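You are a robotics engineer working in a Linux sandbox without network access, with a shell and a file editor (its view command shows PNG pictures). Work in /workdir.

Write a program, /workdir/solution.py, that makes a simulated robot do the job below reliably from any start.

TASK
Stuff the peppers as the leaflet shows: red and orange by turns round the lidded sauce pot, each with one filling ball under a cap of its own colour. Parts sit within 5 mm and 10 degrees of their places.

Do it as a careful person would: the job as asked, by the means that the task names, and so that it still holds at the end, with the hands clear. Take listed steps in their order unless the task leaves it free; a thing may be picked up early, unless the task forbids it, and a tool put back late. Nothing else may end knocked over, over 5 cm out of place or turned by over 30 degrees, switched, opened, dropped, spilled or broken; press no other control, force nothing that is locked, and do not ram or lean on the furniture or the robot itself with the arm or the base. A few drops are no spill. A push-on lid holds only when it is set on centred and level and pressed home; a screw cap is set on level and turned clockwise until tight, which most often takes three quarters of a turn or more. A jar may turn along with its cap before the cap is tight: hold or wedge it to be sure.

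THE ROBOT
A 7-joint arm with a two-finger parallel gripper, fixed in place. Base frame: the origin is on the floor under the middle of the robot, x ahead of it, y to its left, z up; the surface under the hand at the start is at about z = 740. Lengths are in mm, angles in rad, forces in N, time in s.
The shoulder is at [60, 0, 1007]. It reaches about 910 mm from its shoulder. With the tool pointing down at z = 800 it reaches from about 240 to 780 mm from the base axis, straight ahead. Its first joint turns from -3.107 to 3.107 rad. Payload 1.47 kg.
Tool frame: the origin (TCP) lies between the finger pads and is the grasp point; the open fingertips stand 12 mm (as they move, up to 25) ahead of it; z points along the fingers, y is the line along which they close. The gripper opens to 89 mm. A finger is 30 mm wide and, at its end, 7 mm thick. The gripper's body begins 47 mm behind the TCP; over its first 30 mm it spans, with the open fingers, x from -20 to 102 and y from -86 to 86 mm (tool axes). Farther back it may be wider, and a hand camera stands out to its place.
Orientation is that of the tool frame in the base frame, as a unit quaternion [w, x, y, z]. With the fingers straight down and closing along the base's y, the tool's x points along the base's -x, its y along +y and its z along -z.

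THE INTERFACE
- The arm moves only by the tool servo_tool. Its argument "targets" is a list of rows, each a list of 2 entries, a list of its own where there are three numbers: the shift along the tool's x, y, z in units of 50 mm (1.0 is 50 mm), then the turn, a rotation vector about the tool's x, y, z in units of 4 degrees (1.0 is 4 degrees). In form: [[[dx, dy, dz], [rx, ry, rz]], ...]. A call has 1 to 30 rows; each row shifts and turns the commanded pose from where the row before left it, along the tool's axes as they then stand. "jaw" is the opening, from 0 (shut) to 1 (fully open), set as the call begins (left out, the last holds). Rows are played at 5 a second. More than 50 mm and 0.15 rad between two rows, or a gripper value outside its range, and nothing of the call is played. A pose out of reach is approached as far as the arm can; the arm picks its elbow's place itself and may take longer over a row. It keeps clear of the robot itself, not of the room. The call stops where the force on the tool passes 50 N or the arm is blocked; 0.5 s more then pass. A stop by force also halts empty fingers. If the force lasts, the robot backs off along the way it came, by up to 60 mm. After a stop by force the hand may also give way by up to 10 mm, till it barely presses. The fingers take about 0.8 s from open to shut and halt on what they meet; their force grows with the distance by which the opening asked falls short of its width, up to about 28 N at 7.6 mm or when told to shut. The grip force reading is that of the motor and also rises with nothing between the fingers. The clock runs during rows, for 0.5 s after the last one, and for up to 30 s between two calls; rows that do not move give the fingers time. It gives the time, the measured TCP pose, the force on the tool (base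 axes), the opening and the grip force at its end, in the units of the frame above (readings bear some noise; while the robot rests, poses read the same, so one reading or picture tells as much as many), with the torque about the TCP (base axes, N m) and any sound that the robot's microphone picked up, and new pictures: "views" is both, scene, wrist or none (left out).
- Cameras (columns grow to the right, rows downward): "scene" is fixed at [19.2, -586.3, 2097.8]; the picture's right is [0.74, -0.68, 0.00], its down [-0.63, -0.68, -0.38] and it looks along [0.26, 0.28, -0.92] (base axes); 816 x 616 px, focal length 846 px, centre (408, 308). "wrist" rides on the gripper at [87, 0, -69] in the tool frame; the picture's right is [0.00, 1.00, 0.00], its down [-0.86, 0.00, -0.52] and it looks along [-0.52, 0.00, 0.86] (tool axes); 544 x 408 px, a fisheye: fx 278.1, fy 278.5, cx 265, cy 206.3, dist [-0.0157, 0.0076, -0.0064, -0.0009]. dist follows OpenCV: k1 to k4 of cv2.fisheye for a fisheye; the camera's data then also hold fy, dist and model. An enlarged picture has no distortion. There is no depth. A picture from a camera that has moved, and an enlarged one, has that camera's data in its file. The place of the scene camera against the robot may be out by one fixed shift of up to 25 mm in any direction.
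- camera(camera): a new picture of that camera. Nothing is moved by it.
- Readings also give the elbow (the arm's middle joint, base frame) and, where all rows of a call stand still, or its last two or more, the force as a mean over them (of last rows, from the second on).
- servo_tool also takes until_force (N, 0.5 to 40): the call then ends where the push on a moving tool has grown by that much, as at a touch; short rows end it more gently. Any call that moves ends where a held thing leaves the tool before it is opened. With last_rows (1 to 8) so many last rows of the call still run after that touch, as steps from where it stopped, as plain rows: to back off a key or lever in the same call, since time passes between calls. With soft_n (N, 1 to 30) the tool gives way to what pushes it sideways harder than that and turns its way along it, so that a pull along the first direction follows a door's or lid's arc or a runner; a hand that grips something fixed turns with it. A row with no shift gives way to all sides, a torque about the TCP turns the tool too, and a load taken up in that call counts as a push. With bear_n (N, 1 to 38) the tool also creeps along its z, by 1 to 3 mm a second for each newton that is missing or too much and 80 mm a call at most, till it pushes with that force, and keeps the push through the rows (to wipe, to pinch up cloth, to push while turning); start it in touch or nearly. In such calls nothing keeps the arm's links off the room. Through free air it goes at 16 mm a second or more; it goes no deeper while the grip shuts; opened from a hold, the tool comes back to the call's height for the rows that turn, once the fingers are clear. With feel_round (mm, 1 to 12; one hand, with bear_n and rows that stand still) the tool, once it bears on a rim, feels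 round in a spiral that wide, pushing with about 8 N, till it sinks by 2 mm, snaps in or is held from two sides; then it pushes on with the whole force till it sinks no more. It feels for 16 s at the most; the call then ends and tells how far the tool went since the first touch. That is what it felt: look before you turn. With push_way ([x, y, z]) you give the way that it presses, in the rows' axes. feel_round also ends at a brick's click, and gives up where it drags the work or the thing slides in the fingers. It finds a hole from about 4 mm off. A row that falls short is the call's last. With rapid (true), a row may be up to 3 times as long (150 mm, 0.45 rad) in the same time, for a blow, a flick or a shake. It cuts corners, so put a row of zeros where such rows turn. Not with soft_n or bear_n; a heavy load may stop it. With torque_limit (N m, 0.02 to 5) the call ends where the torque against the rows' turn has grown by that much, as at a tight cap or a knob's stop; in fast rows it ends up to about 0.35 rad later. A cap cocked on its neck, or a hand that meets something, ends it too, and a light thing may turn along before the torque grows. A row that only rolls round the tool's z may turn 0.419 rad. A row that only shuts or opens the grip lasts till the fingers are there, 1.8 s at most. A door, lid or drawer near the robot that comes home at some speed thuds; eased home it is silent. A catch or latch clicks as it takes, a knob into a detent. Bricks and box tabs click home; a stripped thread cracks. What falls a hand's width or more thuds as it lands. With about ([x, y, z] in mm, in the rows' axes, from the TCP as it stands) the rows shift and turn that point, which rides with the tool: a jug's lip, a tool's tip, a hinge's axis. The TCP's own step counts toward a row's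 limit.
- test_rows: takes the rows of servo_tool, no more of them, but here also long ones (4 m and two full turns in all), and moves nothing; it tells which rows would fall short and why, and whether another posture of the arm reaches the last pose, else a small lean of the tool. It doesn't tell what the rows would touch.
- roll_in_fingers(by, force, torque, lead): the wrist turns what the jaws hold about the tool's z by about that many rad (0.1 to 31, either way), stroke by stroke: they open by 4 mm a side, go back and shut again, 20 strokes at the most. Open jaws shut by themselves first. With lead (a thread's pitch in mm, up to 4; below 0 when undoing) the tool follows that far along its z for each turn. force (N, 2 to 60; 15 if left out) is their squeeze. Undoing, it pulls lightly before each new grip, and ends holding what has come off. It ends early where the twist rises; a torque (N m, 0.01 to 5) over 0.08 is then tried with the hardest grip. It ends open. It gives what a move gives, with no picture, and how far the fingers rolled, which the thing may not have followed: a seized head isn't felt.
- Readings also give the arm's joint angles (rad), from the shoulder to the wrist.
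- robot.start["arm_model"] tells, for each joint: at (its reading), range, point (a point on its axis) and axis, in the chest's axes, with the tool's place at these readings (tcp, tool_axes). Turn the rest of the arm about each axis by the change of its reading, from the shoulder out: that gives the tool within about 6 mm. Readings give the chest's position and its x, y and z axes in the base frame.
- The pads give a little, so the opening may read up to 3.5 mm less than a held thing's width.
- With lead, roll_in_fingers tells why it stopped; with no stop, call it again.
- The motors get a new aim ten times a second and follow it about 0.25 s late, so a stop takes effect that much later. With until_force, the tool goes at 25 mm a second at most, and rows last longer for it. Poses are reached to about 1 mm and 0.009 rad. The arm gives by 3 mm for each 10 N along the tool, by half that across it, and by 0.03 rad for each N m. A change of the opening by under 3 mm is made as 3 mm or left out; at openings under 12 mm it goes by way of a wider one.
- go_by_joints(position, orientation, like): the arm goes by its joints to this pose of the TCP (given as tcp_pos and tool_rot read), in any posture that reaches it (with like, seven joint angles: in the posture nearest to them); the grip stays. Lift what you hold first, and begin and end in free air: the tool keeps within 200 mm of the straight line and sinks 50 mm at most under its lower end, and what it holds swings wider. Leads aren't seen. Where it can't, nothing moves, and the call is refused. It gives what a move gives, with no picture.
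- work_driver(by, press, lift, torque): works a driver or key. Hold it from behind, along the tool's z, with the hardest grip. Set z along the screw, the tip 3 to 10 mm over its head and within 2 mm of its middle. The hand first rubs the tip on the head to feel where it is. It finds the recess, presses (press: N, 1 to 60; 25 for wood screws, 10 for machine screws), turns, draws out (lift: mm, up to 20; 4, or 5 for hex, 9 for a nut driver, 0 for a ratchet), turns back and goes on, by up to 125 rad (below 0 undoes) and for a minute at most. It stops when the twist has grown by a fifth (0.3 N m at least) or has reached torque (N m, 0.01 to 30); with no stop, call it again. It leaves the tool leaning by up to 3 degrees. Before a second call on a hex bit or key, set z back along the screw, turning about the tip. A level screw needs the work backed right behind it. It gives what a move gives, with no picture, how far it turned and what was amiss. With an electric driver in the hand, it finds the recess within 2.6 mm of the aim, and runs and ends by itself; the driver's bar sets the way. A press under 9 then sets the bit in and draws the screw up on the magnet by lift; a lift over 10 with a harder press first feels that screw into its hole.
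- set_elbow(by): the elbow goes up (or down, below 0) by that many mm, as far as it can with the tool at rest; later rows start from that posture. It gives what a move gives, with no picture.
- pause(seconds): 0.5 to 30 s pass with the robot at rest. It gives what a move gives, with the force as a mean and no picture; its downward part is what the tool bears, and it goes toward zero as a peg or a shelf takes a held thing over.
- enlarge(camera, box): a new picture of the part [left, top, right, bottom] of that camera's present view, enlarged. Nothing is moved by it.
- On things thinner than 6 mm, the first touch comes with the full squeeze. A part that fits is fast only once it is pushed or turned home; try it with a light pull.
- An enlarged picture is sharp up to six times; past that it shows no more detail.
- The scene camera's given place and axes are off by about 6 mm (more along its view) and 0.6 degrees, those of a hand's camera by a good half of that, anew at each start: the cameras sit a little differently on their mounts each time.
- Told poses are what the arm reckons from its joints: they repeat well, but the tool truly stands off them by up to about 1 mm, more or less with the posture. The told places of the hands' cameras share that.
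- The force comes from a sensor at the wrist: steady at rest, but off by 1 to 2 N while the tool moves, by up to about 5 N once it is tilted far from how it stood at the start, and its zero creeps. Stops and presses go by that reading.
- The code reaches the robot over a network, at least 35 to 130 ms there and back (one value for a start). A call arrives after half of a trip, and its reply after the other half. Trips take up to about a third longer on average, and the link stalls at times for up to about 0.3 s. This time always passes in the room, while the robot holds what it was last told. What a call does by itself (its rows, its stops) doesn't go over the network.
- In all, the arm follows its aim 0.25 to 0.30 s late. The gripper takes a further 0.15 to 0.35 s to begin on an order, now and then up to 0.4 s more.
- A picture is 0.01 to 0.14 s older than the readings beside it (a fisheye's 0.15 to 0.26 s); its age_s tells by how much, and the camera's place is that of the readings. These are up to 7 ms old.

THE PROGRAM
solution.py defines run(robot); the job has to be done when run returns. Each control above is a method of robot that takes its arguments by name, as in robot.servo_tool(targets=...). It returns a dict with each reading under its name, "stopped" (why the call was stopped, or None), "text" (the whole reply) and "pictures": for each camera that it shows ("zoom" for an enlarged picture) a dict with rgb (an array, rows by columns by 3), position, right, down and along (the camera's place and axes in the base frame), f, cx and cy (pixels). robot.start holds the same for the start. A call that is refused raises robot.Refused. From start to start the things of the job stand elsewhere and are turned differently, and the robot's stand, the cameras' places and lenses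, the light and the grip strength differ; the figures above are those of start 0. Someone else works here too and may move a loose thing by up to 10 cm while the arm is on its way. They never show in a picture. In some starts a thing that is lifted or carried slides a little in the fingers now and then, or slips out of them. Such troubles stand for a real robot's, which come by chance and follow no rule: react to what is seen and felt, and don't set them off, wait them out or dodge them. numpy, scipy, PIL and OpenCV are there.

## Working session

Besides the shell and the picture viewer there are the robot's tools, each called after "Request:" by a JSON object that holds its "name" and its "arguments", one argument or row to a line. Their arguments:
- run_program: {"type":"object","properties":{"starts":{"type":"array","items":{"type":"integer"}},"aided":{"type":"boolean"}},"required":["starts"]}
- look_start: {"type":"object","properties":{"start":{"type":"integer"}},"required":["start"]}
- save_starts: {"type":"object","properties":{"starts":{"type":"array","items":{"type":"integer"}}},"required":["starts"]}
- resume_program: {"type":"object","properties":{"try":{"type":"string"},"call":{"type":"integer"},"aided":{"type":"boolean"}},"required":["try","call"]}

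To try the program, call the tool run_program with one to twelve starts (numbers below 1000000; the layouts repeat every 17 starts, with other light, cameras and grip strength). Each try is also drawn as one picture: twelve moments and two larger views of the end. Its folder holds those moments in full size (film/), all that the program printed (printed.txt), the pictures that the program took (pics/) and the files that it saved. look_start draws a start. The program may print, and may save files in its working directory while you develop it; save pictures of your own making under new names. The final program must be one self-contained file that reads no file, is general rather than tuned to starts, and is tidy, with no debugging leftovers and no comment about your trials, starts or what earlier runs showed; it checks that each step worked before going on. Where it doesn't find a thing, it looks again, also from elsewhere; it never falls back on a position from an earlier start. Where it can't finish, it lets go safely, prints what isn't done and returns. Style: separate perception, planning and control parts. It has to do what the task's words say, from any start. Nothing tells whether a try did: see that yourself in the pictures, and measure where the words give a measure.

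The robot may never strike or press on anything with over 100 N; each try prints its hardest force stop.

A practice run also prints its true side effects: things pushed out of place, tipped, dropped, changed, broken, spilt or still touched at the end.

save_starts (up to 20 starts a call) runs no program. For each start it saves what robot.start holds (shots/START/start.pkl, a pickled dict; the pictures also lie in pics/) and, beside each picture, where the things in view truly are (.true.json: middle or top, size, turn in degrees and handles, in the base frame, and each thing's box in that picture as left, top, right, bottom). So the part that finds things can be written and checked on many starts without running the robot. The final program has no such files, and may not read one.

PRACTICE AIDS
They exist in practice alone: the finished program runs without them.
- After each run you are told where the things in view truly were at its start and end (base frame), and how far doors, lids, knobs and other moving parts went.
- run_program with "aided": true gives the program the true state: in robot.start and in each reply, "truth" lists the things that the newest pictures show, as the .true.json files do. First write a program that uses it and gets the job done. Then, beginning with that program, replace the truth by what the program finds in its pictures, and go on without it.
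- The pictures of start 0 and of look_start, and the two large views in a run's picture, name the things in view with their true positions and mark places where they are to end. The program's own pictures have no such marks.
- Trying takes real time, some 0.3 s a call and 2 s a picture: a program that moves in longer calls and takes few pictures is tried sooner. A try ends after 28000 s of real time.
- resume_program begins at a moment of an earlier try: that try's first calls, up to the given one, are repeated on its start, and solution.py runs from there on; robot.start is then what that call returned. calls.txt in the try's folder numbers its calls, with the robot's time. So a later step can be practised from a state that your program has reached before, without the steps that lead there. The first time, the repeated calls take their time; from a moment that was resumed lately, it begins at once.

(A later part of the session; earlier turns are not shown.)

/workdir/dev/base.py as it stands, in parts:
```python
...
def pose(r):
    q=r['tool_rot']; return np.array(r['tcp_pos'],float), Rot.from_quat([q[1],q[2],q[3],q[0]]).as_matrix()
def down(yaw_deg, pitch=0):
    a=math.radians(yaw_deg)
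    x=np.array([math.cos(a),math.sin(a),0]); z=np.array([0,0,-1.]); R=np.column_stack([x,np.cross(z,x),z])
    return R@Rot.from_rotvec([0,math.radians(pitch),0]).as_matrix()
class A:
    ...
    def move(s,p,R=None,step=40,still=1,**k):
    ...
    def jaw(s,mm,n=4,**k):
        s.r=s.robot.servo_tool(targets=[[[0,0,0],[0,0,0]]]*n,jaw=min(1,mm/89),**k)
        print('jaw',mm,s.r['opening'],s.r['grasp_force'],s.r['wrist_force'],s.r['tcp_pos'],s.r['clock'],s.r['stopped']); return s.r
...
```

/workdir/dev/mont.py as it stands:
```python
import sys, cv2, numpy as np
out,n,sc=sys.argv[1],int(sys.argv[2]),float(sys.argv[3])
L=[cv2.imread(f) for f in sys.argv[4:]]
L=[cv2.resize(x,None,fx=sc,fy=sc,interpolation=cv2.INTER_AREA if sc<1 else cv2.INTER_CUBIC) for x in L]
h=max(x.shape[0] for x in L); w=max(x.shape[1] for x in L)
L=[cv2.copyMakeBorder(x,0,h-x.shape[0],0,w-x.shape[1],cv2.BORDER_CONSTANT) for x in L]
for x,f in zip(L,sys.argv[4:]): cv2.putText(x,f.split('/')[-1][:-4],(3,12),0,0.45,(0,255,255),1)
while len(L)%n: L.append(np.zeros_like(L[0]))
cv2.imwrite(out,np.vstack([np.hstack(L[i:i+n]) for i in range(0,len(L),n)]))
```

Request:
{"name": "run_program", "arguments": {
  "starts": [0]
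}}

```text
start 0: the program crashed; ended at 59 s after 34 calls; force stops 0; side effects: none; picture: runs/004_start0/film.png
truly, at the start (base frame, mm): pepper roaster middle [440.0, -166.0, 758.0], turned -90.0 degrees; red hollow pepper middle [275.0, 213.0, 777.0], turned -86.0 degrees; red pepper cap middle [440.0, 141.0, 767.0], turned -86.0 degrees; filling ball middle [315.0, -407.0, 765.0], turned -86.0 degrees; orange hollow pepper middle [281.0, 131.0, 777.0], turned -49.0 degrees; orange pepper cap middle [435.0, 223.0, 767.0], turned -33.0 degrees; filling ball middle [321.0, -485.0, 765.0], turned -25.0 degrees; red hollow pepper middle [286.0, 49.0, 777.0], turned -12.0 degrees; red pepper cap middle [515.0, 228.0, 767.0], turned 20.0 degrees; filling ball middle [326.0, -563.0, 765.0], turned 36.0 degrees; orange hollow pepper middle [360.0, 136.0, 777.0], turned 25.0 degrees; orange pepper cap middle [445.0, 59.0, 767.0], turned 73.0 degrees; filling ball middle [390.0, -402.0, 765.0], turned 97.0 degrees; red hollow pepper middle [355.0, 218.0, 777.0], turned 62.0 degrees; red pepper cap middle [525.0, 64.0, 767.0], turned 126.0 degrees; filling ball middle [395.0, -479.0, 765.0], turned 158.0 degrees
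truly, at the end (base frame, mm): pepper roaster middle [440.0, -166.0, 758.0], turned -90.0 degrees; red hollow pepper middle [275.0, 213.0, 777.0], turned -86.0 degrees; red pepper cap middle [440.0, 141.0, 767.0], turned -86.0 degrees; filling ball middle [315.0, -407.0, 765.0], turned -86.0 degrees; orange hollow pepper middle [281.0, 131.0, 777.0], turned -49.0 degrees; orange pepper cap middle [435.0, 223.0, 767.0], turned -33.0 degrees; filling ball middle [321.0, -485.0, 765.0], turned -25.0 degrees; red hollow pepper middle [286.0, 49.0, 777.0], turned -12.0 degrees; red pepper cap middle [515.0, 228.0, 767.0], turned 20.0 degrees; filling ball middle [326.0, -563.0, 765.0], turned 36.0 degrees; orange hollow pepper middle [360.0, 136.0, 777.0], turned 25.0 degrees; orange pepper cap middle [445.0, 59.0, 767.0], turned 73.0 degrees; filling ball middle [390.0, -402.0, 765.0], turned 97.0 degrees; red hollow pepper middle [355.0, 218.0, 777.0], turned 62.0 degrees; red pepper cap middle [525.0, 64.0, 767.0], turned 126.0 degrees; filling ball middle [395.0, -479.0, 765.0], turned 158.0 degrees
     0.     -0.0028] q [-0.4   0.96 -0.74  1.19  0.63  1.22  0.96] F [-0.1, 0.1, 0.0] op 88.8 0.1 t 37.5 None
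move [ 509. -525.  800.] err [-0.9  1.3 -0.8] [-0.0028 -0.     -0.0014] q [-0.54  1.07 -0.62  1.02  0.57  1.2   0.47] F [0.1, 0.0, 0.0] op 88.8 0.0 t 39.5 None
move [ 535. -510.  800.] err [-0.68  0.9  -1.  ] [-0.0044 -0.0009 -0.0036] q [-0.58  1.06 -0.48  0.97  0.44  1.19 -0.48] F [-0.1, 0.1, 0.2] op 88.8 0.0 t 42.3 None
move [ 474.4 -475.   850. ] err [-0.96  1.1  -0.8 ] [-0.0044 -0.0009 -0.0036] q [-0.46  0.73 -0.54  1.45  0.39  1.08 -0.56] F [-0.2, 0.1, 0.2] op 88.8 0.1 t 44.0 None
move [ 450 -300  950] err [-0.4  0.9 -1. ] [ 0.    -0.002  0.002] q [-0.15  0.1  -0.52  1.99  0.06  1.07 -0.7 ] F [-0.1, 0.0, -0.1] op 88.8 0.0 t 46.2 None
move [450 100 950] err [-1.2  0.9 -0.7] [ 0.    -0.002  0.004] q [ 0.22 -0.2   0.03  2.31  0.01  1.04  0.25] F [0.2, 0.1, 0.0] op 88.8 0.1 t 49.1 None
move [468.  210.9 860. ] err [-2.22  1.1  -0.2 ] [0.002  0.0003 0.0013] q [ 0.34  0.11  0.14  2.24 -0.02  0.79  0.15] F [0.0, 0.0, -0.1] op 88.8 0.0 t 50.9 None
move [562.  245.1 815. ] err [-1.58  0.5  -0.3 ] [0.002  0.0003 0.0033] q [ 0.39  0.48  0.07  1.86 -0.04  0.8   0.14] F [0.0, -0.1, 0.3] op 88.8 0.0 t 53.1 None
move [497.9 275.  815. ] err [-1.1   0.92 -0.4 ] [0.     0.     0.0009] q [ 0.2   0.39  0.38  2.04 -0.21  0.75 -1.21] F [-0.1, -0.1, 0.2] op 88.8 0.0 t 56.6 None
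move [553.  309.6 790. ] err [-1.54  0.93 -0.6 ] [ 0.0028 -0.0006 -0.0016] q [ 0.38  0.6   0.21  1.75 -0.16  0.81 -0.47] F [-0.1, -0.1, -0.1] op 88.8 0.1 t 59.0 None
Traceback (most recent call last):
  File "solution.py", line 75, in run
    keep(zoom_at(robot,r['pictures']['wrist'],'wrist',cap+[765],70),'capz')
         ~~~~~~~^^^^^^^^^^^^^^^^^^^^^^^^^^^^^^^^^^^^^^^^^^^^^^^^^^^
  File "solution.py", line 39, in zoom_at
    return robot.enlarge(camera=cam,box=[int(uv[0]-half*4/3),int(uv[1]-half),int(uv[0]+half*4/3),int(uv[1]+half)])
           ~~~~~~~~~~~~~^^^^^^^^^^^^^^^^^^^^^^^^^^^^^^^^^^^^^^^^^^^^^^^^^^^^^^^^^^^^^^^^^^^^^^^^^^^^^^^^^^^^^^^^^^
Refused: 424 is not a number from 0 to 408
```

```bash
cd /workdir/runs/004_start0; ls; cd pics; python3 /workdir/dev/mont.py /workdir/pics/a.png 4 0.8 $(ls *zoom.png)
```

```text
calls.txt
film
film.png
pics
printed.txt
solution.py
```

View /workdir/pics/a.png

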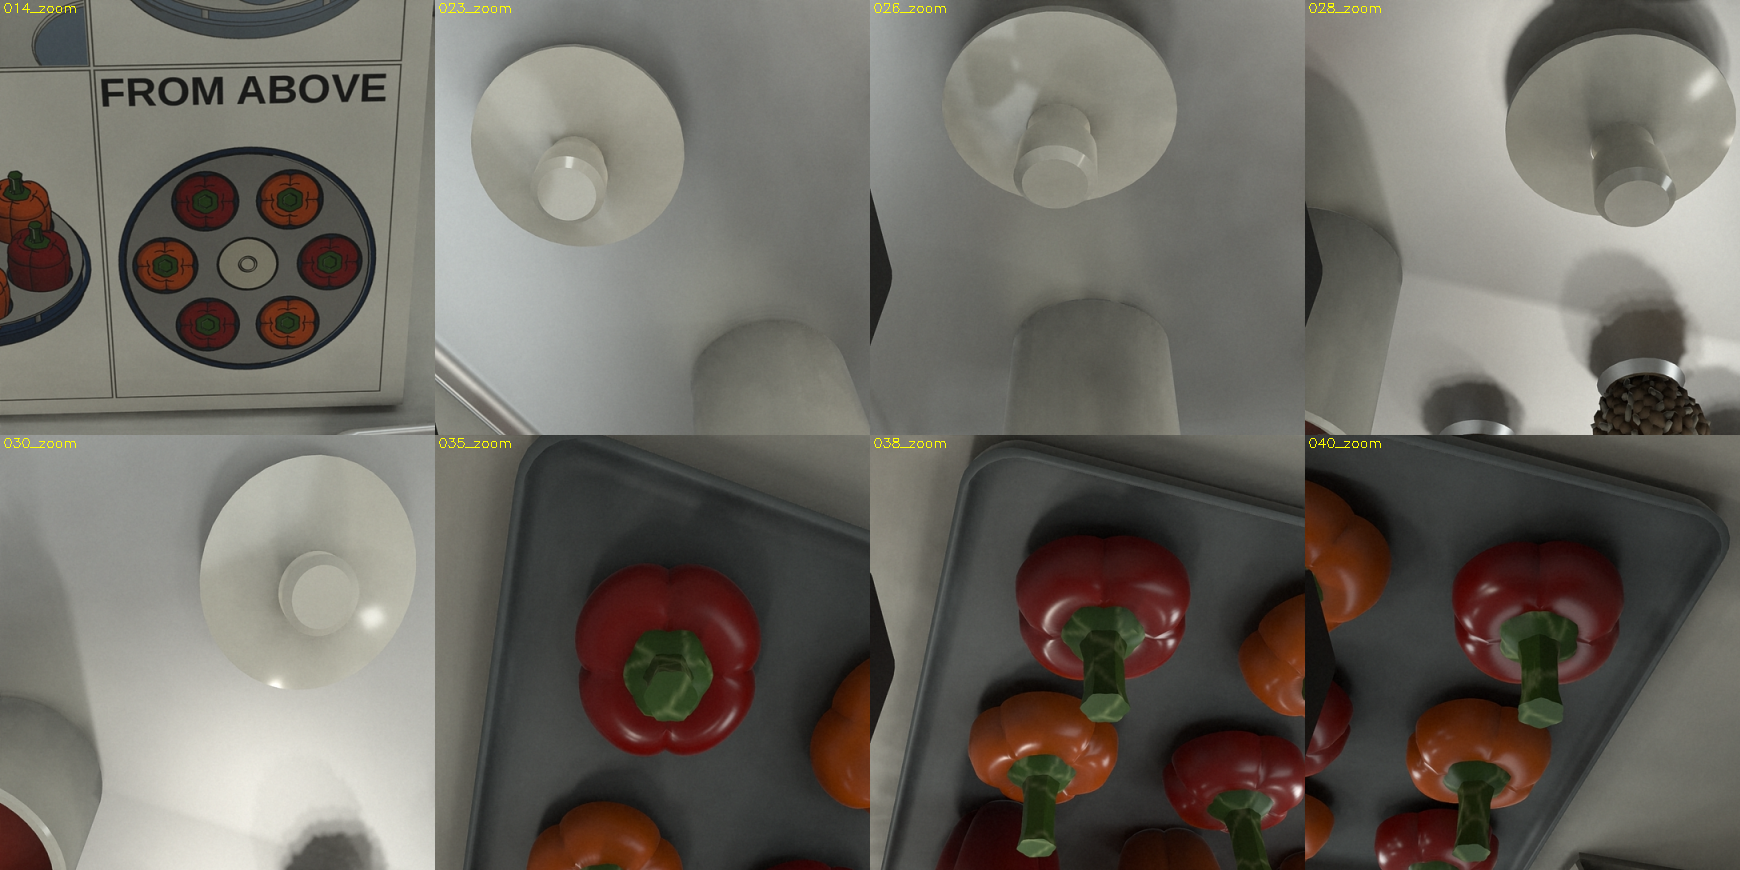

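```bash
cd /workdir; cat > /tmp/m.py <<'E'
import pickle, numpy as np, sys
sys.path.insert(0,'dev')
from base import *
for i in range(0,17,2):
    s=pickle.load(open(f'shots/{i}/start.pkl','rb'))
    c=s['pictures']['wrist']; p,R=pose(s)
    print(i,np.round(R.T@(c['position']-p),1),np.round(R.T@c['right'],3),np.round(R.T@c['along'],3),c['cx'],c['cy'],c['fy'],c['dist'])
E
python3 /tmp/m.py; cd runs/004_start0/pics; ls *wrist.png | tr '\n' ' '; python3 /workdir/dev/mont.py /workdir/pics/a.png 4 0.8 $(ls *wrist.png | sed -n '2,9p;11,14p')
```

```text
0 [ 85.7   0.7 -70.6] [-0.002  1.    -0.   ] [-0.517 -0.001  0.856] 265.0 206.3 278.5 [-0.0157  0.0076 -0.0064 -0.0009]
2 [ 86.9  -0.8 -70.2] [-0.001  1.     0.001] [-0.518 -0.002  0.856] 265.0 206.3 278.5 [-0.0157  0.0076 -0.0064 -0.0009]
4 [ 87.8   0.5 -71.1] [0.001 1.    0.001] [-0.517  0.     0.856] 265.0 206.3 278.5 [-0.0157  0.0076 -0.0064 -0.0009]
6 [ 87.    1.2 -70.2] [ 0.001  1.    -0.   ] [-0.518  0.001  0.855] 265.0 206.3 278.5 [-0.0157  0.0076 -0.0064 -0.0009]
8 [ 85.4  -0.3 -70.6] [-0.001  1.    -0.001] [-0.516  0.001  0.856] 265.0 206.3 278.5 [-0.0157  0.0076 -0.0064 -0.0009]
10 [ 87.4   0.6 -70.7] [ 0.     1.    -0.001] [-0.517  0.001  0.856] 265.0 206.3 278.5 [-0.0157  0.0076 -0.0064 -0.0009]
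12 [ 85.8  -0.2 -70. ] [0.    1.    0.001] [-0.517 -0.001  0.856] 265.0 206.3 278.5 [-0.0157  0.0076 -0.0064 -0.0009]
14 [ 87.5   0.5 -70.4] [-0.001  1.     0.   ] [-0.518 -0.001  0.856] 265.0 206.3 278.5 [-0.0157  0.0076 -0.0064 -0.0009]
16 [ 85.9   0.9 -70.6] [-0.001  1.    -0.001] [-0.517  0.     0.856] 265.0 206.3 278.5 [-0.0157  0.0076 -0.0064 -0.0009]
000_wrist.png 002_wrist.png 003_wrist.png 005_wrist.png 006_wrist.png 007_wrist.png 009_wrist.png 010_wrist.png 012_wrist.png 013_wrist.png 017_wrist.png 018_wrist.png 019_wrist.png 021_wrist.png 022_wrist.png 024_wrist.png 027_wrist.png 029_wrist.png 034_wrist.png 036_wrist.png 039_wrist.png 041_wrist.png 
```

View /workdir/pics/a.png

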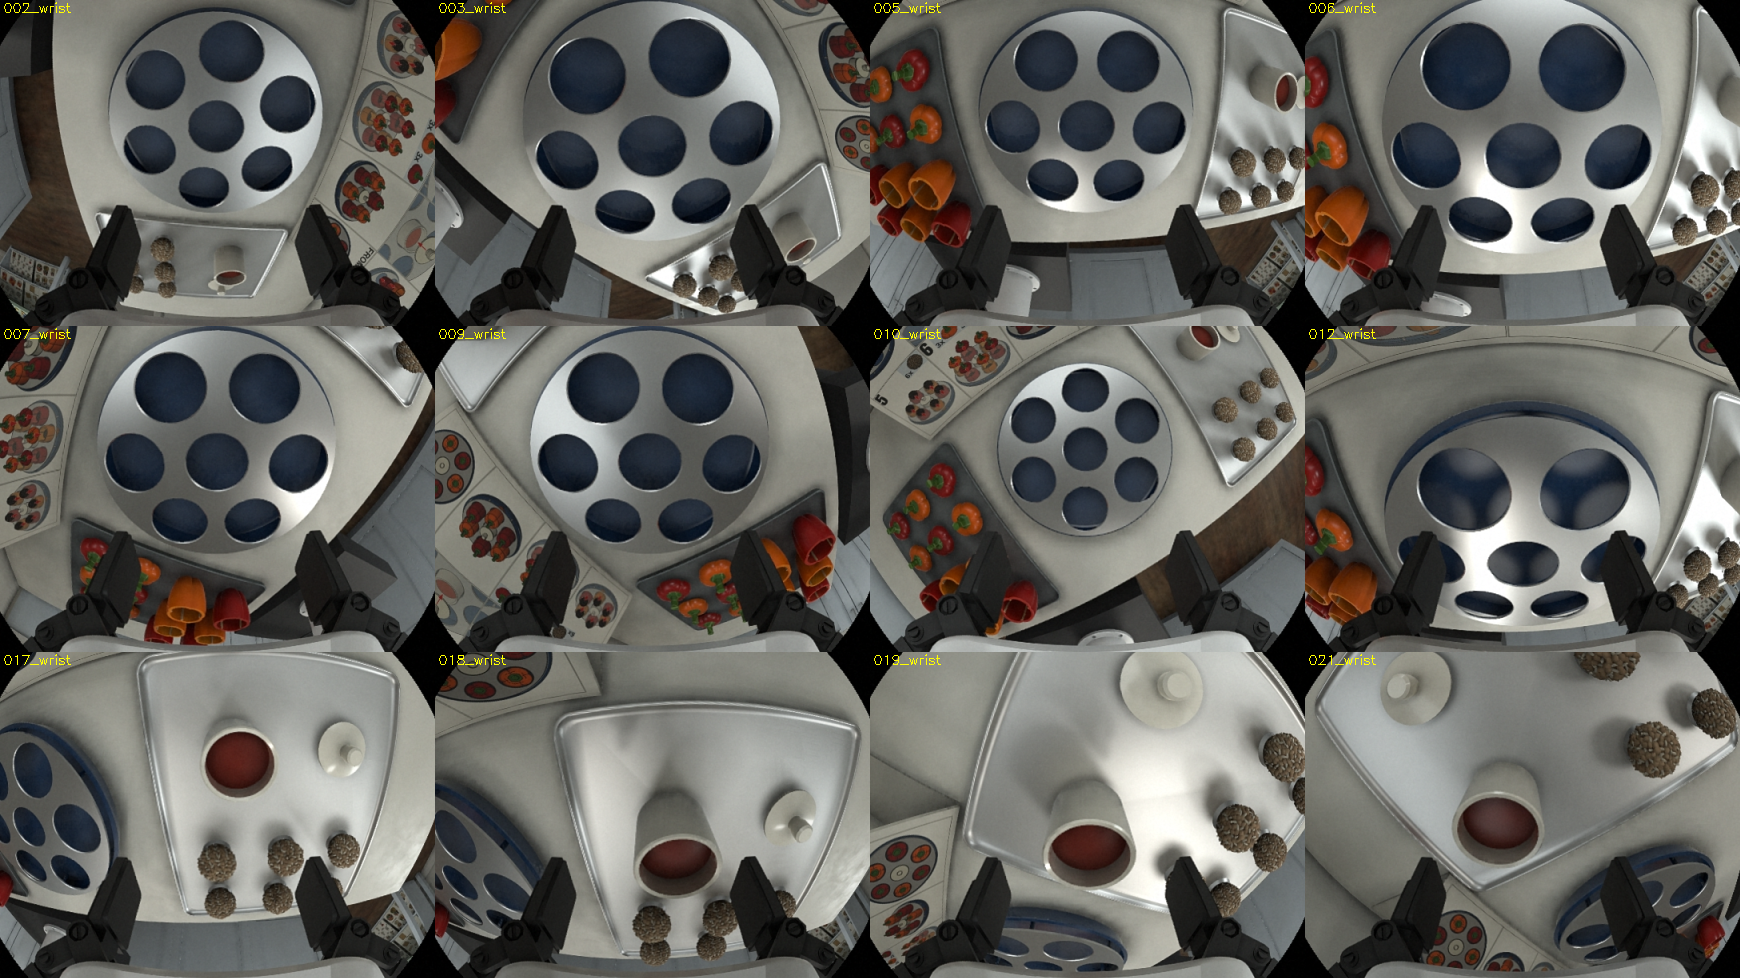

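```bash
cd /workdir; cat > dev/core0.py <<'E'
import numpy as np, cv2, math, json, glob, pickle
from scipy.spatial.transform import Rotation as Rot
from scipy.optimize import least_squares
def load(f):
    c=json.load(open(f[:-4]+'.json')); c['rgb']=cv2.imread(f)[:,:,::-1].copy(); return c
class View:
    def __init__(s,pic,mount=np.zeros(6)):
        s.pic=pic; s.rgb=pic['rgb']
        u,_,vt=np.linalg.svd(np.array([pic['right'],pic['down'],pic['along']],float)); s.A0=u@vt; s.p0=np.array(pic['position'],float)
        s.f=pic['f']; s.fy=pic.get('fy',s.f); s.c=np.array([pic['cx'],pic['cy']],float); s.k=pic.get('dist') if pic.get('model')=='fisheye' else None
        s.set(mount)
        im=cv2.GaussianBlur(s.rgb.astype(np.float32),(0,0),0.7); s.im=im; s.log=np.log(im+8)
    def set(s,m):
        s.p=s.p0+s.A0.T@m[:3]; s.A=Rot.from_rotvec(m[3:6]).as_matrix()@s.A0
    def project(s,P):
        X=(P-s.p)@s.A.T
        if s.k is None: q=X[...,:2]/X[...,2:]
        else:
            r=np.hypot(X[...,0],X[...,1])+1e-9; t=np.arctan2(r,X[...,2]); k=s.k; t2=t*t
            q=X[...,:2]*(t*(1+t2*(k[0]+t2*(k[1]+t2*(k[2]+t2*k[3]))))/r)[...,None]
        return q*[s.f,s.fy]+s.c
    def top(s,z,c,half,res):
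        g=np.arange(-half,half+1e-6,res); P=np.stack(np.broadcast_arrays(c[0]+g[None,:],c[1]-g[:,None],z),-1)
        uv=s.project(P).astype(np.float32); return cv2.remap(s.rgb,uv[...,0],uv[...,1],cv2.INTER_CUBIC)
def sample(ch,uv):
    uv=uv.astype(np.float32); return cv2.remap(ch,uv[...,0],uv[...,1],cv2.INTER_CUBIC,borderMode=cv2.BORDER_REPLICATE)
def edges(ch,uv,n,reach,thr):
    t=np.arange(-reach-1,reach+1.01,0.5); pr=sample(ch,uv[:,None]+n[:,None]*t[:,None])
    g=pr[:,2:]-pr[:,:-2]; tt=t[1:-1]; i=np.argmax(g[:,1:-1],1)+1; k=np.arange(len(g))
    a,b,c=g[k,i-1],g[k,i],g[k,i+1]; d=np.clip(0.5*(a-c)/np.minimum(a-2*b+c,-1e-9),-1,1)
    return uv+n*(tt[i]+0.5*d)[:,None],(b>thr)&(b>=a)&(b>=c)
def draw(v,pts,sc=2,col=(0,255,0),im=None):
    if im is None: im=cv2.resize(v.rgb[:,:,::-1],None,fx=sc,fy=sc,interpolation=cv2.INTER_CUBIC)
    for p in pts:
        if np.all(np.abs(p)<5000): cv2.circle(im,(int((p[0]+.5)*sc),int((p[1]+.5)*sc)),1,col,-1)
    return im
E
cat > /tmp/cal.py <<'E'
import sys; sys.path.insert(0,'/workdir/dev')
from core0 import *
V=[View(load(f'runs/004_start0/pics/{i:03d}_wrist.png')) for i in (2,3,5,6,7,9,10,12)]
ang=np.linspace(0,2*np.pi,48,endpoint=False); U=np.stack([np.cos(ang),np.sin(ang),0*ang],1)
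def model(x,v,da=0,dr=0):
    cx,cy,z,yaw,ring,rh,rc,th=x[6:14]; out=[]
    U=np.stack([np.cos(ang+da),np.sin(ang+da),0*ang],1)
    for k in range(7):
        c=np.array([cx,cy,z])+(ring*np.array([np.cos(yaw+k*np.pi/3),np.sin(yaw+k*np.pi/3),0]) if k<6 else 0)
        P=c+U*((rh if k<6 else rc)+dr); far=((P-v.p)*U).sum(1)>0
        P[far,2]-=th; out.append(P)
    return np.vstack(out)
def setv(x,v):
    v.set(x[:6])
    if len(x)>14: v.f=278.1+x[14]; v.fy=278.5+x[14]; v.c=np.array([265+x[15],206.3+x[16]])
for extra in (0,3):
  x=np.r_[np.zeros(6),440,-166,777,-np.pi/2,85,33,30,2,np.zeros(extra)]
  for reach in (12,6,3,2,2):
    obs=[]
    for v in V:
        setv(x,v); uv=v.project(model(x,v)); t=v.project(model(x,v,1e-4))-uv; n=np.stack([t[:,1],-t[:,0]],1); n/=np.linalg.norm(n,axis=1)[:,None]
        n*=np.sign(((v.project(model(x,v,0,.1))-uv)*n).sum(1))[:,None]
        e,ok=edges(v.im[...,0].copy(),uv,n,reach,4); ok&=(uv[:,1]>3)&((uv[:,1]<250)|(abs(uv[:,0]-272)<90))
        obs.append((e,n,ok))
    def res(x):
        r=[]
        for v,(e,n,ok) in zip(V,obs):
            setv(x,v); r.append(((v.project(model(x,v))-e)*n).sum(1)[ok])
        return np.concatenate(r)
    s=least_squares(res,x,loss='cauchy',f_scale=max(.3,reach/6),x_scale='jac'); x=s.x
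  r=res(x); print(np.round(x[:3],2),np.round(np.degrees(x[3:6]),3),np.round(x[6:],3),len(r),np.median(abs(r)))
  i=0
  for e,n,ok in obs: print(np.round(np.median(abs(r[i:i+ok.sum()])),2),end=' '); i+=ok.sum()
  print()
  if not extra: np.save('/tmp/mount0.npy',x[:6])
E
python3 /tmp/cal.py
```

```text
[-2.4   1.29  2.56] [-0.339  0.323 -0.188] [ 4.40678e+02 -1.66430e+02  7.77883e+02 -1.57900e+00  8.14160e+01
  3.14280e+01  2.94950e+01  6.08000e-01] 2608 0.2614255204420223
0.24 0.28 0.19 0.28 0.26 0.29 0.19 0.35 
[-2.38  1.4   2.06] [-0.164  0.223 -0.178] [ 4.40683e+02 -1.66428e+02  7.77826e+02 -1.57900e+00  8.13580e+01
  3.14010e+01  2.94760e+01  6.19000e-01  8.44000e-01  4.80000e-01
  1.01200e+00] 2609 0.25889299943335103
0.24 0.28 0.19 0.26 0.27 0.31 0.2 0.33 
```

```bash
cd /workdir; cat >> /tmp/cal.py <<'E'
x=x[:14]
for v in V: v.f=278.1; v.fy=278.5; v.c=np.array([265,206.3])
for ringv in (81,81.5,82):
    def res2(y):
        return res(np.r_[y[:10],ringv,y[10:]])
    s=least_squares(res2,np.r_[x[:10],x[11:]],loss='cauchy',f_scale=.3,x_scale='jac'); print(ringv,np.round(s.x[:3],2),np.round(np.degrees(s.x[3:6]),3),np.round(s.x[6:],2),s.cost)
x=np.r_[s.x[:10],82,s.x[10:]]
ims=[]
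for j in (1,3):
    v=V[j]; setv(x,v); e,n,ok=obs[j]; m=v.project(model(x,v)); im=draw(v,m[ok],2)
    for a,b in zip(m[ok],(m+n*(((e-m)*n).sum(1)*15)[:,None])[ok]): cv2.line(im,tuple((2*a+1).astype(int)),tuple((2*b+1).astype(int)),(0,0,255))
    ims.append(im[:660,150:950])
cv2.imwrite('pics/a.png',np.hstack(ims))
E
python3 /tmp/cal.py | tail -6
```

```text
81 [-2.23  1.29  3.61] [-0.384  0.386 -0.329] [ 4.4069e+02 -1.6642e+02  7.7769e+02 -1.5800e+00  3.1260e+01  2.9350e+01
  4.5000e-01] 98.15746510044622
81.5 [-2.39  1.28  2.35] [-0.329  0.324 -0.181] [ 4.4068e+02 -1.6643e+02  7.7791e+02 -1.5800e+00  3.1460e+01  2.9510e+01
  6.1000e-01] 93.74815986214234
82 [-2.47  1.08  1.21] [-0.252  0.294 -0.108] [ 4.4067e+02 -1.6644e+02  7.7783e+02 -1.5800e+00  3.1630e+01  2.9670e+01
  5.8000e-01] 101.7115428953425
```

View /workdir/pics/a.png

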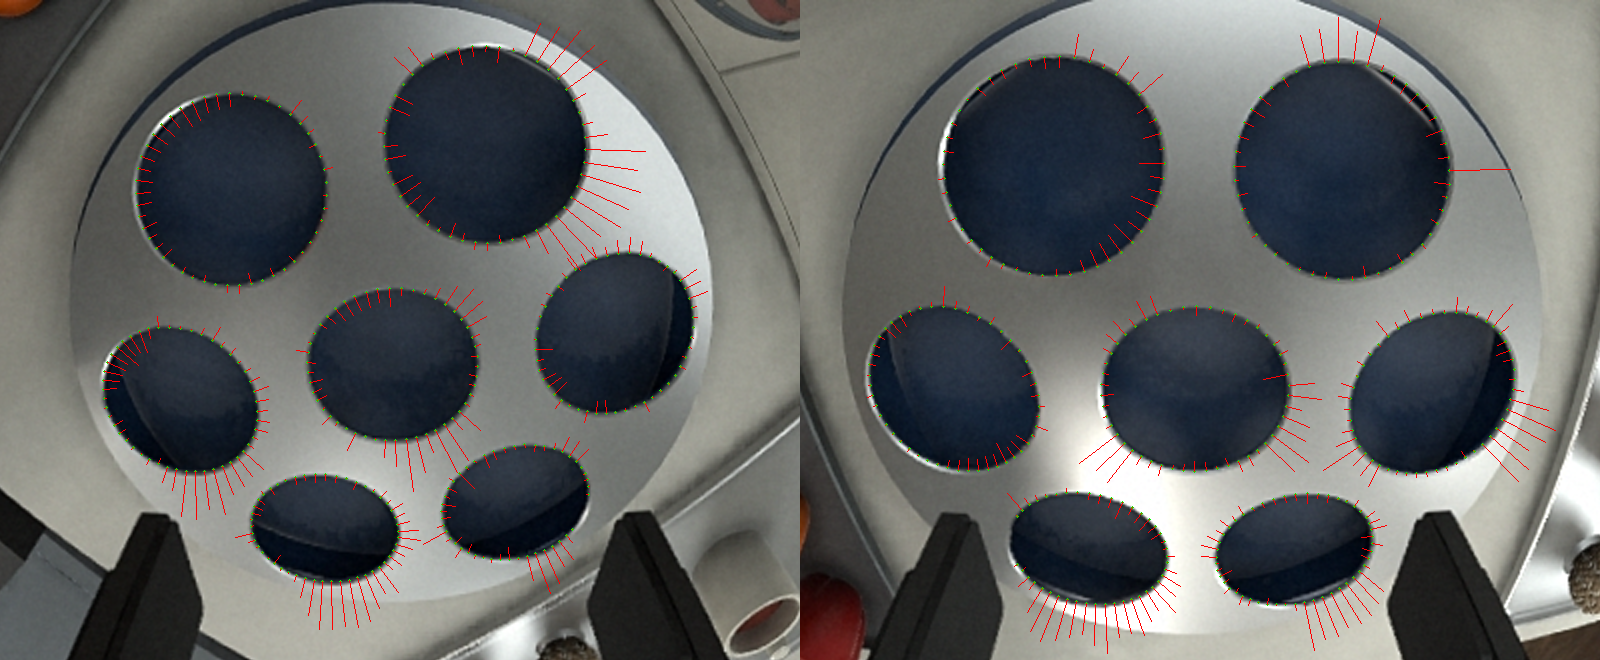

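```bash
cd /workdir; sed -i 's/edges(v.im\[...,0\].copy(),uv,n,reach,4)/edges(v.log[...,0].copy(),uv,n,reach,0.1)/' /tmp/cal.py; python3 /tmp/cal.py
```

```text
[-2.56  0.43  3.6 ] [-0.222  0.267 -0.085] [ 440.674 -166.318  777.138   -1.577   81.178   30.921   29.129    1.122] 2584 0.2464506847707454
0.22 0.3 0.21 0.29 0.23 0.24 0.2 0.47 
[-2.56  0.41  3.96] [-0.166  0.18  -0.094] [ 4.40672e+02 -1.66319e+02  7.77274e+02 -1.57700e+00  8.12300e+01
  3.09460e+01  2.91470e+01  1.14800e+00 -7.43000e-01  4.13000e-01
  1.70000e-01] 2583 0.2478757714130623
0.21 0.3 0.21 0.29 0.22 0.25 0.2 0.46 
81 [-2.54  0.46  4.01] [-0.244  0.275 -0.113] [ 440.69 -166.32  777.07   -1.58   30.85   29.07    1.03] 86.70780713175705
81.5 [-2.64  0.16  2.95] [-0.15   0.243 -0.058] [ 440.67 -166.33  777.09   -1.58   31.05   29.24    1.29] 88.03507606062149
82 [-2.57 -0.07  1.78] [-0.07   0.275 -0.122] [ 440.66 -166.33  776.9    -1.58   31.23   29.4     1.23] 95.11961922149024
```

```bash
cd /workdir; cat > /tmp/geo.py <<'E'
import sys; sys.path.insert(0,'/workdir/dev')
from core0 import *
M=np.array([-2.6,0.3,3.4,*np.radians([-0.2,0.26,-0.09])])
def VV(l): return [View(load(glob.glob(f'runs/004_start0/pics/{i:03d}_[wz]*.png')[0]),M) for i in l]
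def ray(v,uv):
    q=(np.array(uv,float)-v.c)/[v.f,v.fy]
    if v.k is None: d=np.r_[q,1]
    else:
        td=np.linalg.norm(q); t=td;k=v.k
        for _ in range(8): t=td/(1+t*t*(k[0]+t*t*(k[1]+t*t*(k[2]+t*t*k[3]))))
        d=np.r_[q/td*np.sin(t),np.cos(t)]
    d=v.A.T@d; return d/np.linalg.norm(d)
def tri(V,uv):
    A=0;b=0
    for v,u in zip(V,uv):
        d=ray(v,u); P=np.eye(3)-np.outer(d,d); A=A+P; b=b+P@v.p
    X=np.linalg.solve(A,b); return X,[np.round(v.project(X)-u,1) for v,u in zip(V,uv)]
ang=np.linspace(0,2*np.pi,90,endpoint=False); U=np.stack([np.cos(ang),np.sin(ang),0*ang],1)
def fitc(V,x,ch,reaches=(10,6,3,2),sel=None):
    x=np.array(x,float)
    for reach in reaches:
        obs=[]
        for v in V:
            P=x[:3]+U*x[3]; uv=v.project(P); t=np.roll(uv,-1,0)-np.roll(uv,1,0); n=np.stack([t[:,1],-t[:,0]],1); n/=np.linalg.norm(n,axis=1)[:,None]
            n*=np.sign(((v.project(P+U*.1)-uv)*n).sum(1))[:,None]
            if ch is None:
                c=v.log.mean(2); e1,o1=edges(c,uv,n,reach,0.01); e2,o2=edges(-c,uv,n,reach,0.01)
                s=lambda e:abs(sample(c,(e+n)[:,None])-sample(c,(e-n)[:,None]))[:,0]
                w=s(e1)>s(e2); e=np.where(w[:,None],e1,e2); ok=np.where(w,o1,o2)
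            else: e,ok=edges(np.ascontiguousarray(ch(v)),uv,n,reach,0.02)
            far=((P-v.p)*U).sum(1)>0
            if sel=='far': ok&=far
            if sel=='near': ok&=~far
            obs.append((e,n,ok))
        res=lambda x:np.concatenate([((v.project(x[:3]+U*x[3])-e)*n).sum(1)[ok] for v,(e,n,ok) in zip(V,obs)])
        x=least_squares(res,x,loss='cauchy',f_scale=max(.4,reach/5)).x
    print(np.round(x,2),np.round(np.median(abs(res(x))),2),len(res(x))); return x
if __name__=='__main__':
    V=VV([17,18,19,21]); X,e=tri(V,[(298,132),(305,258),(272,250),(243,210)]); print('sauce',X,e)
    red=lambda v:v.log[...,1]-v.log[...,0]
    s=fitc(V,[*X,22],red,sel='far'); rim=fitc(V,[*X[:2],X[2]+8,22],red,sel='near'); o=fitc(V,[*rim[:3],26],None,(4,3,2),sel='far')
    ims=[draw(v,np.vstack([v.project(c[:3]+U[::3]*c[3]) for c in (s,rim,o,[*o[:2],744,o[3]])]),3) for v in V[1:3]]
    ims=[im[400:1000,600:1200] for im in ims]
    V=VV([23,26,28,30]); X,e=tri(V,[(165,238),(231,230),(418,255),(405,202)]); print('knob',X,e)
    k=fitc(V,[*X,6.5],None,(5,3,2)); d=fitc(V,[*X[:2],752,26],None,(20,10,6,3,2),sel='far')
    ims+=[draw(v,np.vstack([v.project(c[:3]+U[::3]*c[3]) for c in (k,d,np.r_[d[:2],744,d[3]])]),600/544) for v in V[1:3]]
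    V=VV([35,38,40]); X,e=tri(V,[(294,326),(293,341),(296,346)]); print('stem',X,e)
    for v in V[1:]:
        zs=np.arange(744,792,5.); ims.append(draw(v,np.vstack([v.project(np.array([*X[:2],z])+U[::2]*r) for z,r in ((790,6.5),(744,29.5),(750,29.5),(765,13))]),600/544))
    cv2.imwrite('pics/a.png',np.vstack([np.hstack(ims[:3]),np.hstack(ims[3:])]))
E
python3 /tmp/geo.py
```

```text
sauce [ 511.89358821 -415.81246605  789.8510338 ] [array([0.4, 3.2]), array([-2.6,  0.7]), array([ 1.4, -5.9]), array([-1.6,  4.5])]
[ 511.63 -415.48  784.21   24.21] 0.25 195
[ 511.7  -415.4   799.6    23.19] 0.36 143
[ 511.79 -415.48  800.63   24.04] 0.27 219
knob [ 518.97900443 -525.39889021  778.52339752] [array([-1.8, -0.1]), array([ 1.8, -1.2]), array([-1.9,  1.4]), array([ 0.2, -0.4])]
[ 519.32 -524.85  778.38    6.96] 0.89 326
[ 519.08 -524.73  755.18   28.74] 0.36 215
stem [516.11650952 227.42875916 790.37324806] [array([-1.1, -3.2]), array([0.8, 0.5]), array([-2.5,  0.5])]
```

View /workdir/pics/a.png

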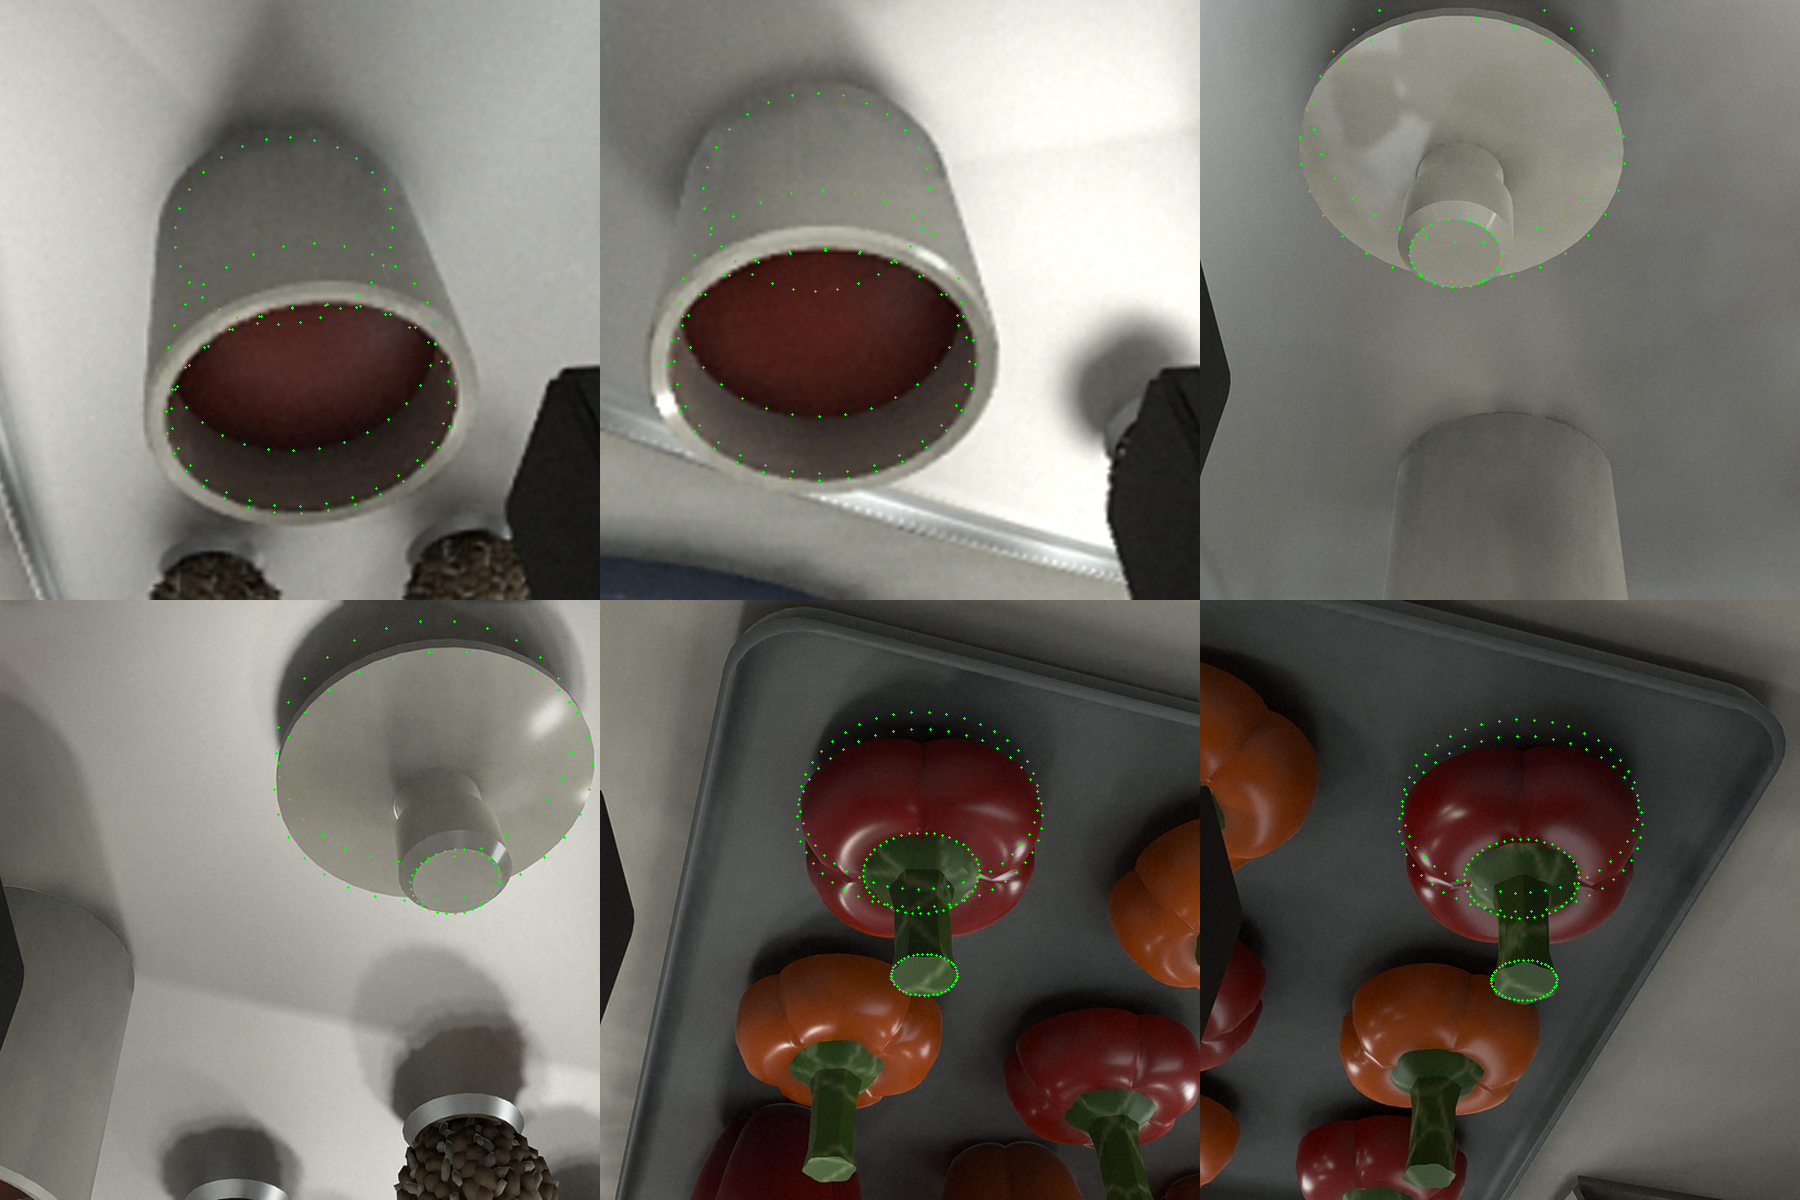

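```bash
cd /workdir; cat >> dev/base.py <<'E'
def zs(robot,P,half=40):
    pic=robot.start['pictures']['scene']; uv=project(pic,np.array([P],float))[0]
    return robot.enlarge(camera='scene',box=[int(max(0,uv[0]-half*4/3)),int(max(0,uv[1]-half)),int(min(816,uv[0]+half*4/3)),int(min(616,uv[1]+half))])
E
cat dev/base.py > solution.py; cat >> solution.py <<'E'
def run(robot):
    a=A(robot)
    C=np.array([440.7,-166.3])
    a.move([440,0,1000],down(120)); a.move([440,-100,950],down(0))
    def pick(P,yaw,z,pre,w):
        a.move([*P,900],down(yaw),jaw=pre/89); a.move([*P,z+30],views='wrist'); a.move([*P,z],until_force=5,views='wrist'); a.jaw(w,views='wrist'); a.move([*P,z+20],step=10);a.move([*P,900],still=3,views='wrist')
    def show(yaw):
        a.move([400,-350,980],down(yaw)); a.move([350,-400,1100],down(120,0)); 
        a.move([350,-400,1100],down(-140,75),views='wrist'); zs(robot,a.p+a.R[:,2]*25,50);a.move([350,-400,1100],down(0)); a.move([400,-300,950],down(yaw))
    def place(P,yaw,z,post,f=4):
        a.move([*P,900],down(yaw),views='wrist'); a.move([*P,z+45],views='wrist'); r=a.move([*P,z-8],until_force=f,step=3,views='wrist'); a.jaw(post,views='wrist'); a.move([*a.p[:2],900],views='wrist')
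    pick([511.7,-415.4],0,804.5,80,50); place(C,0,804.5,70)
    pick([519.2,-524.8],0,787,50,10); show(0); place(C,0,833,40)
    H=C+81.3*np.array([np.cos(-1.578),np.sin(-1.578)])
    pick([286.5,48.7],-12+45,807,74,54); show(0); place(H,-45,807,72)
    pick([390.5,-402.3],0,784.6,60,38); place(H,0,838,50)
    pick([516,227.5],20,796,40,4); show(0); place(H,0,854,30)
    a.move([*(H-[50,0]),930],views='both'); zs(robot,[*H,800],60)
E
```

```text
(no output)
```

Request:
{"name": "run_program", "arguments": {
  "starts": [0]
}}

```text
start 0: the program ran to its end; ended at 146 s after 77 calls; force stops 3, the hardest at 67 N; side effects: sauce pot lid on the floor; picture: runs/005_start0/film.png
truly, at the start (base frame, mm): pepper roaster middle [440.0, -166.0, 758.0], turned -90.0 degrees; red hollow pepper middle [275.0, 213.0, 777.0], turned -86.0 degrees; red pepper cap middle [440.0, 141.0, 767.0], turned -86.0 degrees; filling ball middle [315.0, -407.0, 765.0], turned -86.0 degrees; orange hollow pepper middle [281.0, 131.0, 777.0], turned -49.0 degrees; orange pepper cap middle [435.0, 223.0, 767.0], turned -33.0 degrees; filling ball middle [321.0, -485.0, 765.0], turned -25.0 degrees; red hollow pepper middle [286.0, 49.0, 777.0], turned -12.0 degrees; red pepper cap middle [515.0, 228.0, 767.0], turned 20.0 degrees; filling ball middle [326.0, -563.0, 765.0], turned 36.0 degrees; orange hollow pepper middle [360.0, 136.0, 777.0], turned 25.0 degrees; orange pepper cap middle [445.0, 59.0, 767.0], turned 73.0 degrees; filling ball middle [390.0, -402.0, 765.0], turned 97.0 degrees; red hollow pepper middle [355.0, 218.0, 777.0], turned 62.0 degrees; red pepper cap middle [525.0, 64.0, 767.0], turned 126.0 degrees; filling ball middle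 [395.0, -479.0, 765.0], turned 158.0 degrees
truly, at the end (base frame, mm): pepper roaster middle [518.0, 91.0, 758.0], turned -76.0 degrees; red hollow pepper middle [226.0, 336.0, 777.0], turned -67.0 degrees; red pepper cap middle [406.0, 325.0, 767.0], turned -66.0 degrees; filling ball middle [315.0, -407.0, 765.0], turned -86.0 degrees; orange hollow pepper middle [259.0, 260.0, 777.0], turned -29.0 degrees; orange pepper cap middle [373.0, 400.0, 767.0], turned -13.0 degrees; filling ball middle [321.0, -485.0, 765.0], turned -25.0 degrees; red hollow pepper middle [292.0, 185.0, 777.0], turned 8.0 degrees; red pepper cap middle [446.0, 433.0, 767.0], turned 40.0 degrees; filling ball middle [326.0, -563.0, 765.0], turned 36.0 degrees; orange hollow pepper middle [332.0, 292.0, 777.0], turned 45.0 degrees; orange pepper cap middle [439.0, 250.0, 767.0], turned 93.0 degrees; filling ball middle [390.0, -402.0, 765.0], turned 108.0 degrees; red hollow pepper middle [299.0, 367.0, 777.0], turned 81.0 degrees; red pepper cap middle [512.0, 283.0, 767.0], turned 147.0 degrees; filling ball middle [395.0, -479.0, 765.0], turned 158.0 degrees
6, 55.3, 806.2]
tool_rot: [-0.083, 0.869, 0.463, -0.154]
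wrist_force: [-2.3, -4.4, 3.7]
torque: [0.06, 0.02, -0.05]
opening: 3.2
grasp_force: 0.0
joint angles: [-0.956, 0.792, 1.216, 2.023, -0.665, 1.29, -0.356]
elbow: [228.0, -153.2, 1200.1]
joints allow a turn about the tool's z of: [3.84, -2.967]
chest position: [-0.2, -0.0, 1006.9]
chest axes: [[1.0, 0.0, 0.0001], [0.0, 1.0, 0.0001], [-0.0001, -0.0001, 1.0]]
stops so far: 3, the hardest at 67 N
stopped in row 4: the force on the tool passed its limit at 67 N (the readings are from after the stop); the commanded pose is now the measured one
move [516.  227.5 900. ] err [-2.2 -0.6  0.6] [ 0.0005 -0.0024 -0.0042] q [-0.46  0.84  1.22  1.58 -0.54  1.53 -0.15] F [0.1, -0.3, -0.1] op 3.2 0.1 t 121.9 None
move [ 400 -350  980] err [ 2.7 -0.8 -0.5] [ 0.004 -0.002 -0.01 ] q [-2.11  0.67  1.63  1.89 -0.69  1.37 -0.31] F [0.1, -0.2, -0.1] op 3.2 0.1 t 126.5 None
move [ 350 -400 1100] err [ 2.8 -1.1 -0.8] [-0.0022  0.0082 -0.0044] q [-2.02  0.95  1.92  1.49 -0.93  1.9  -2.41] F [-0.2, -0.3, 0.0] op 3.2 0.0 t 130.3 None
move [ 350 -400 1100] err [ 1.3 -1.2 -1.9] [-0.6812 -0.5681  0.8773] q [-1.42  1.08  1.89  1.09 -1.52  2.59 -3.05] F [0.4, -0.6, 0.2] op 3.2 0.1 t 132.6 None
move [ 350 -400 1100] err [ 1.  -1.3 -1.7] [ 0.7401 -0.2671 -2.6042] q [-1.42  1.08  1.89  1.1  -1.52  2.59 -3.06] F [0.3, -0.4, -0.1] op 3.2 0.1 t 133.5 None
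move [ 400 -300  950] err [-122.5 -135.7  111.3] [ 0.7418 -0.2639 -2.5975] q [-1.72  1.18  1.97  1.39 -1.51  2.54 -3.06] F [-0.1, -0.9, -0.2] op 3.2 0.1 t 134.7 None
move [ 440.1 -247.6  900. ] err [-170.11 -190.2   160.3 ] [ 0.7387 -0.261  -2.5965] q [-1.72  1.25  2.04  1.41 -1.58  2.6  -3.06] F [0.0, -0.6, -0.2] op 3.2 0.0 t 135.5 None
move [ 440.1 -247.6  899. ] err [-170.11 -190.2   161.2 ] [ 0.7387 -0.261  -2.5965] q [-1.72  1.25  2.04  1.41 -1.58  2.6  -3.06] F [0.2, -0.3, -0.1] op 3.2 0.0 t 136.5 None
move [ 440.1 -247.6  846. ] err [-198.51 -193.2   169.9 ] [ 0.7387 -0.261  -2.5965] q [-1.85  1.35  2.04  1.6  -1.57  2.56 -3.02] F [0.1, -0.2, 0.1] op 3.2 0.1 t 140.9 None
jaw 30 30.5 0.1 [0.2, -0.4, 0.2] [241.6, -440.8, 1015.9] 142.7 None
move [ 440.1 -247.6  900. ] err [-170.81 -190.7   160.  ] [ 0.7366 -0.2575 -2.5892] q [-1.71  1.27  2.06  1.4  -1.61  2.62 -3.06] F [0.4, -0.3, -0.4] op 30.5 0.0 t 144.7 None
move [ 390.1 -247.6  930. ] err [-120.01 -191.5   130.  ] [ 0.7398 -0.2577 -2.588 ] q [-1.7   1.26  2.06  1.4  -1.61  2.62 -3.06] F [0.1, -0.4, -0.1] op 30.5 0.1 t 145.5 None
```

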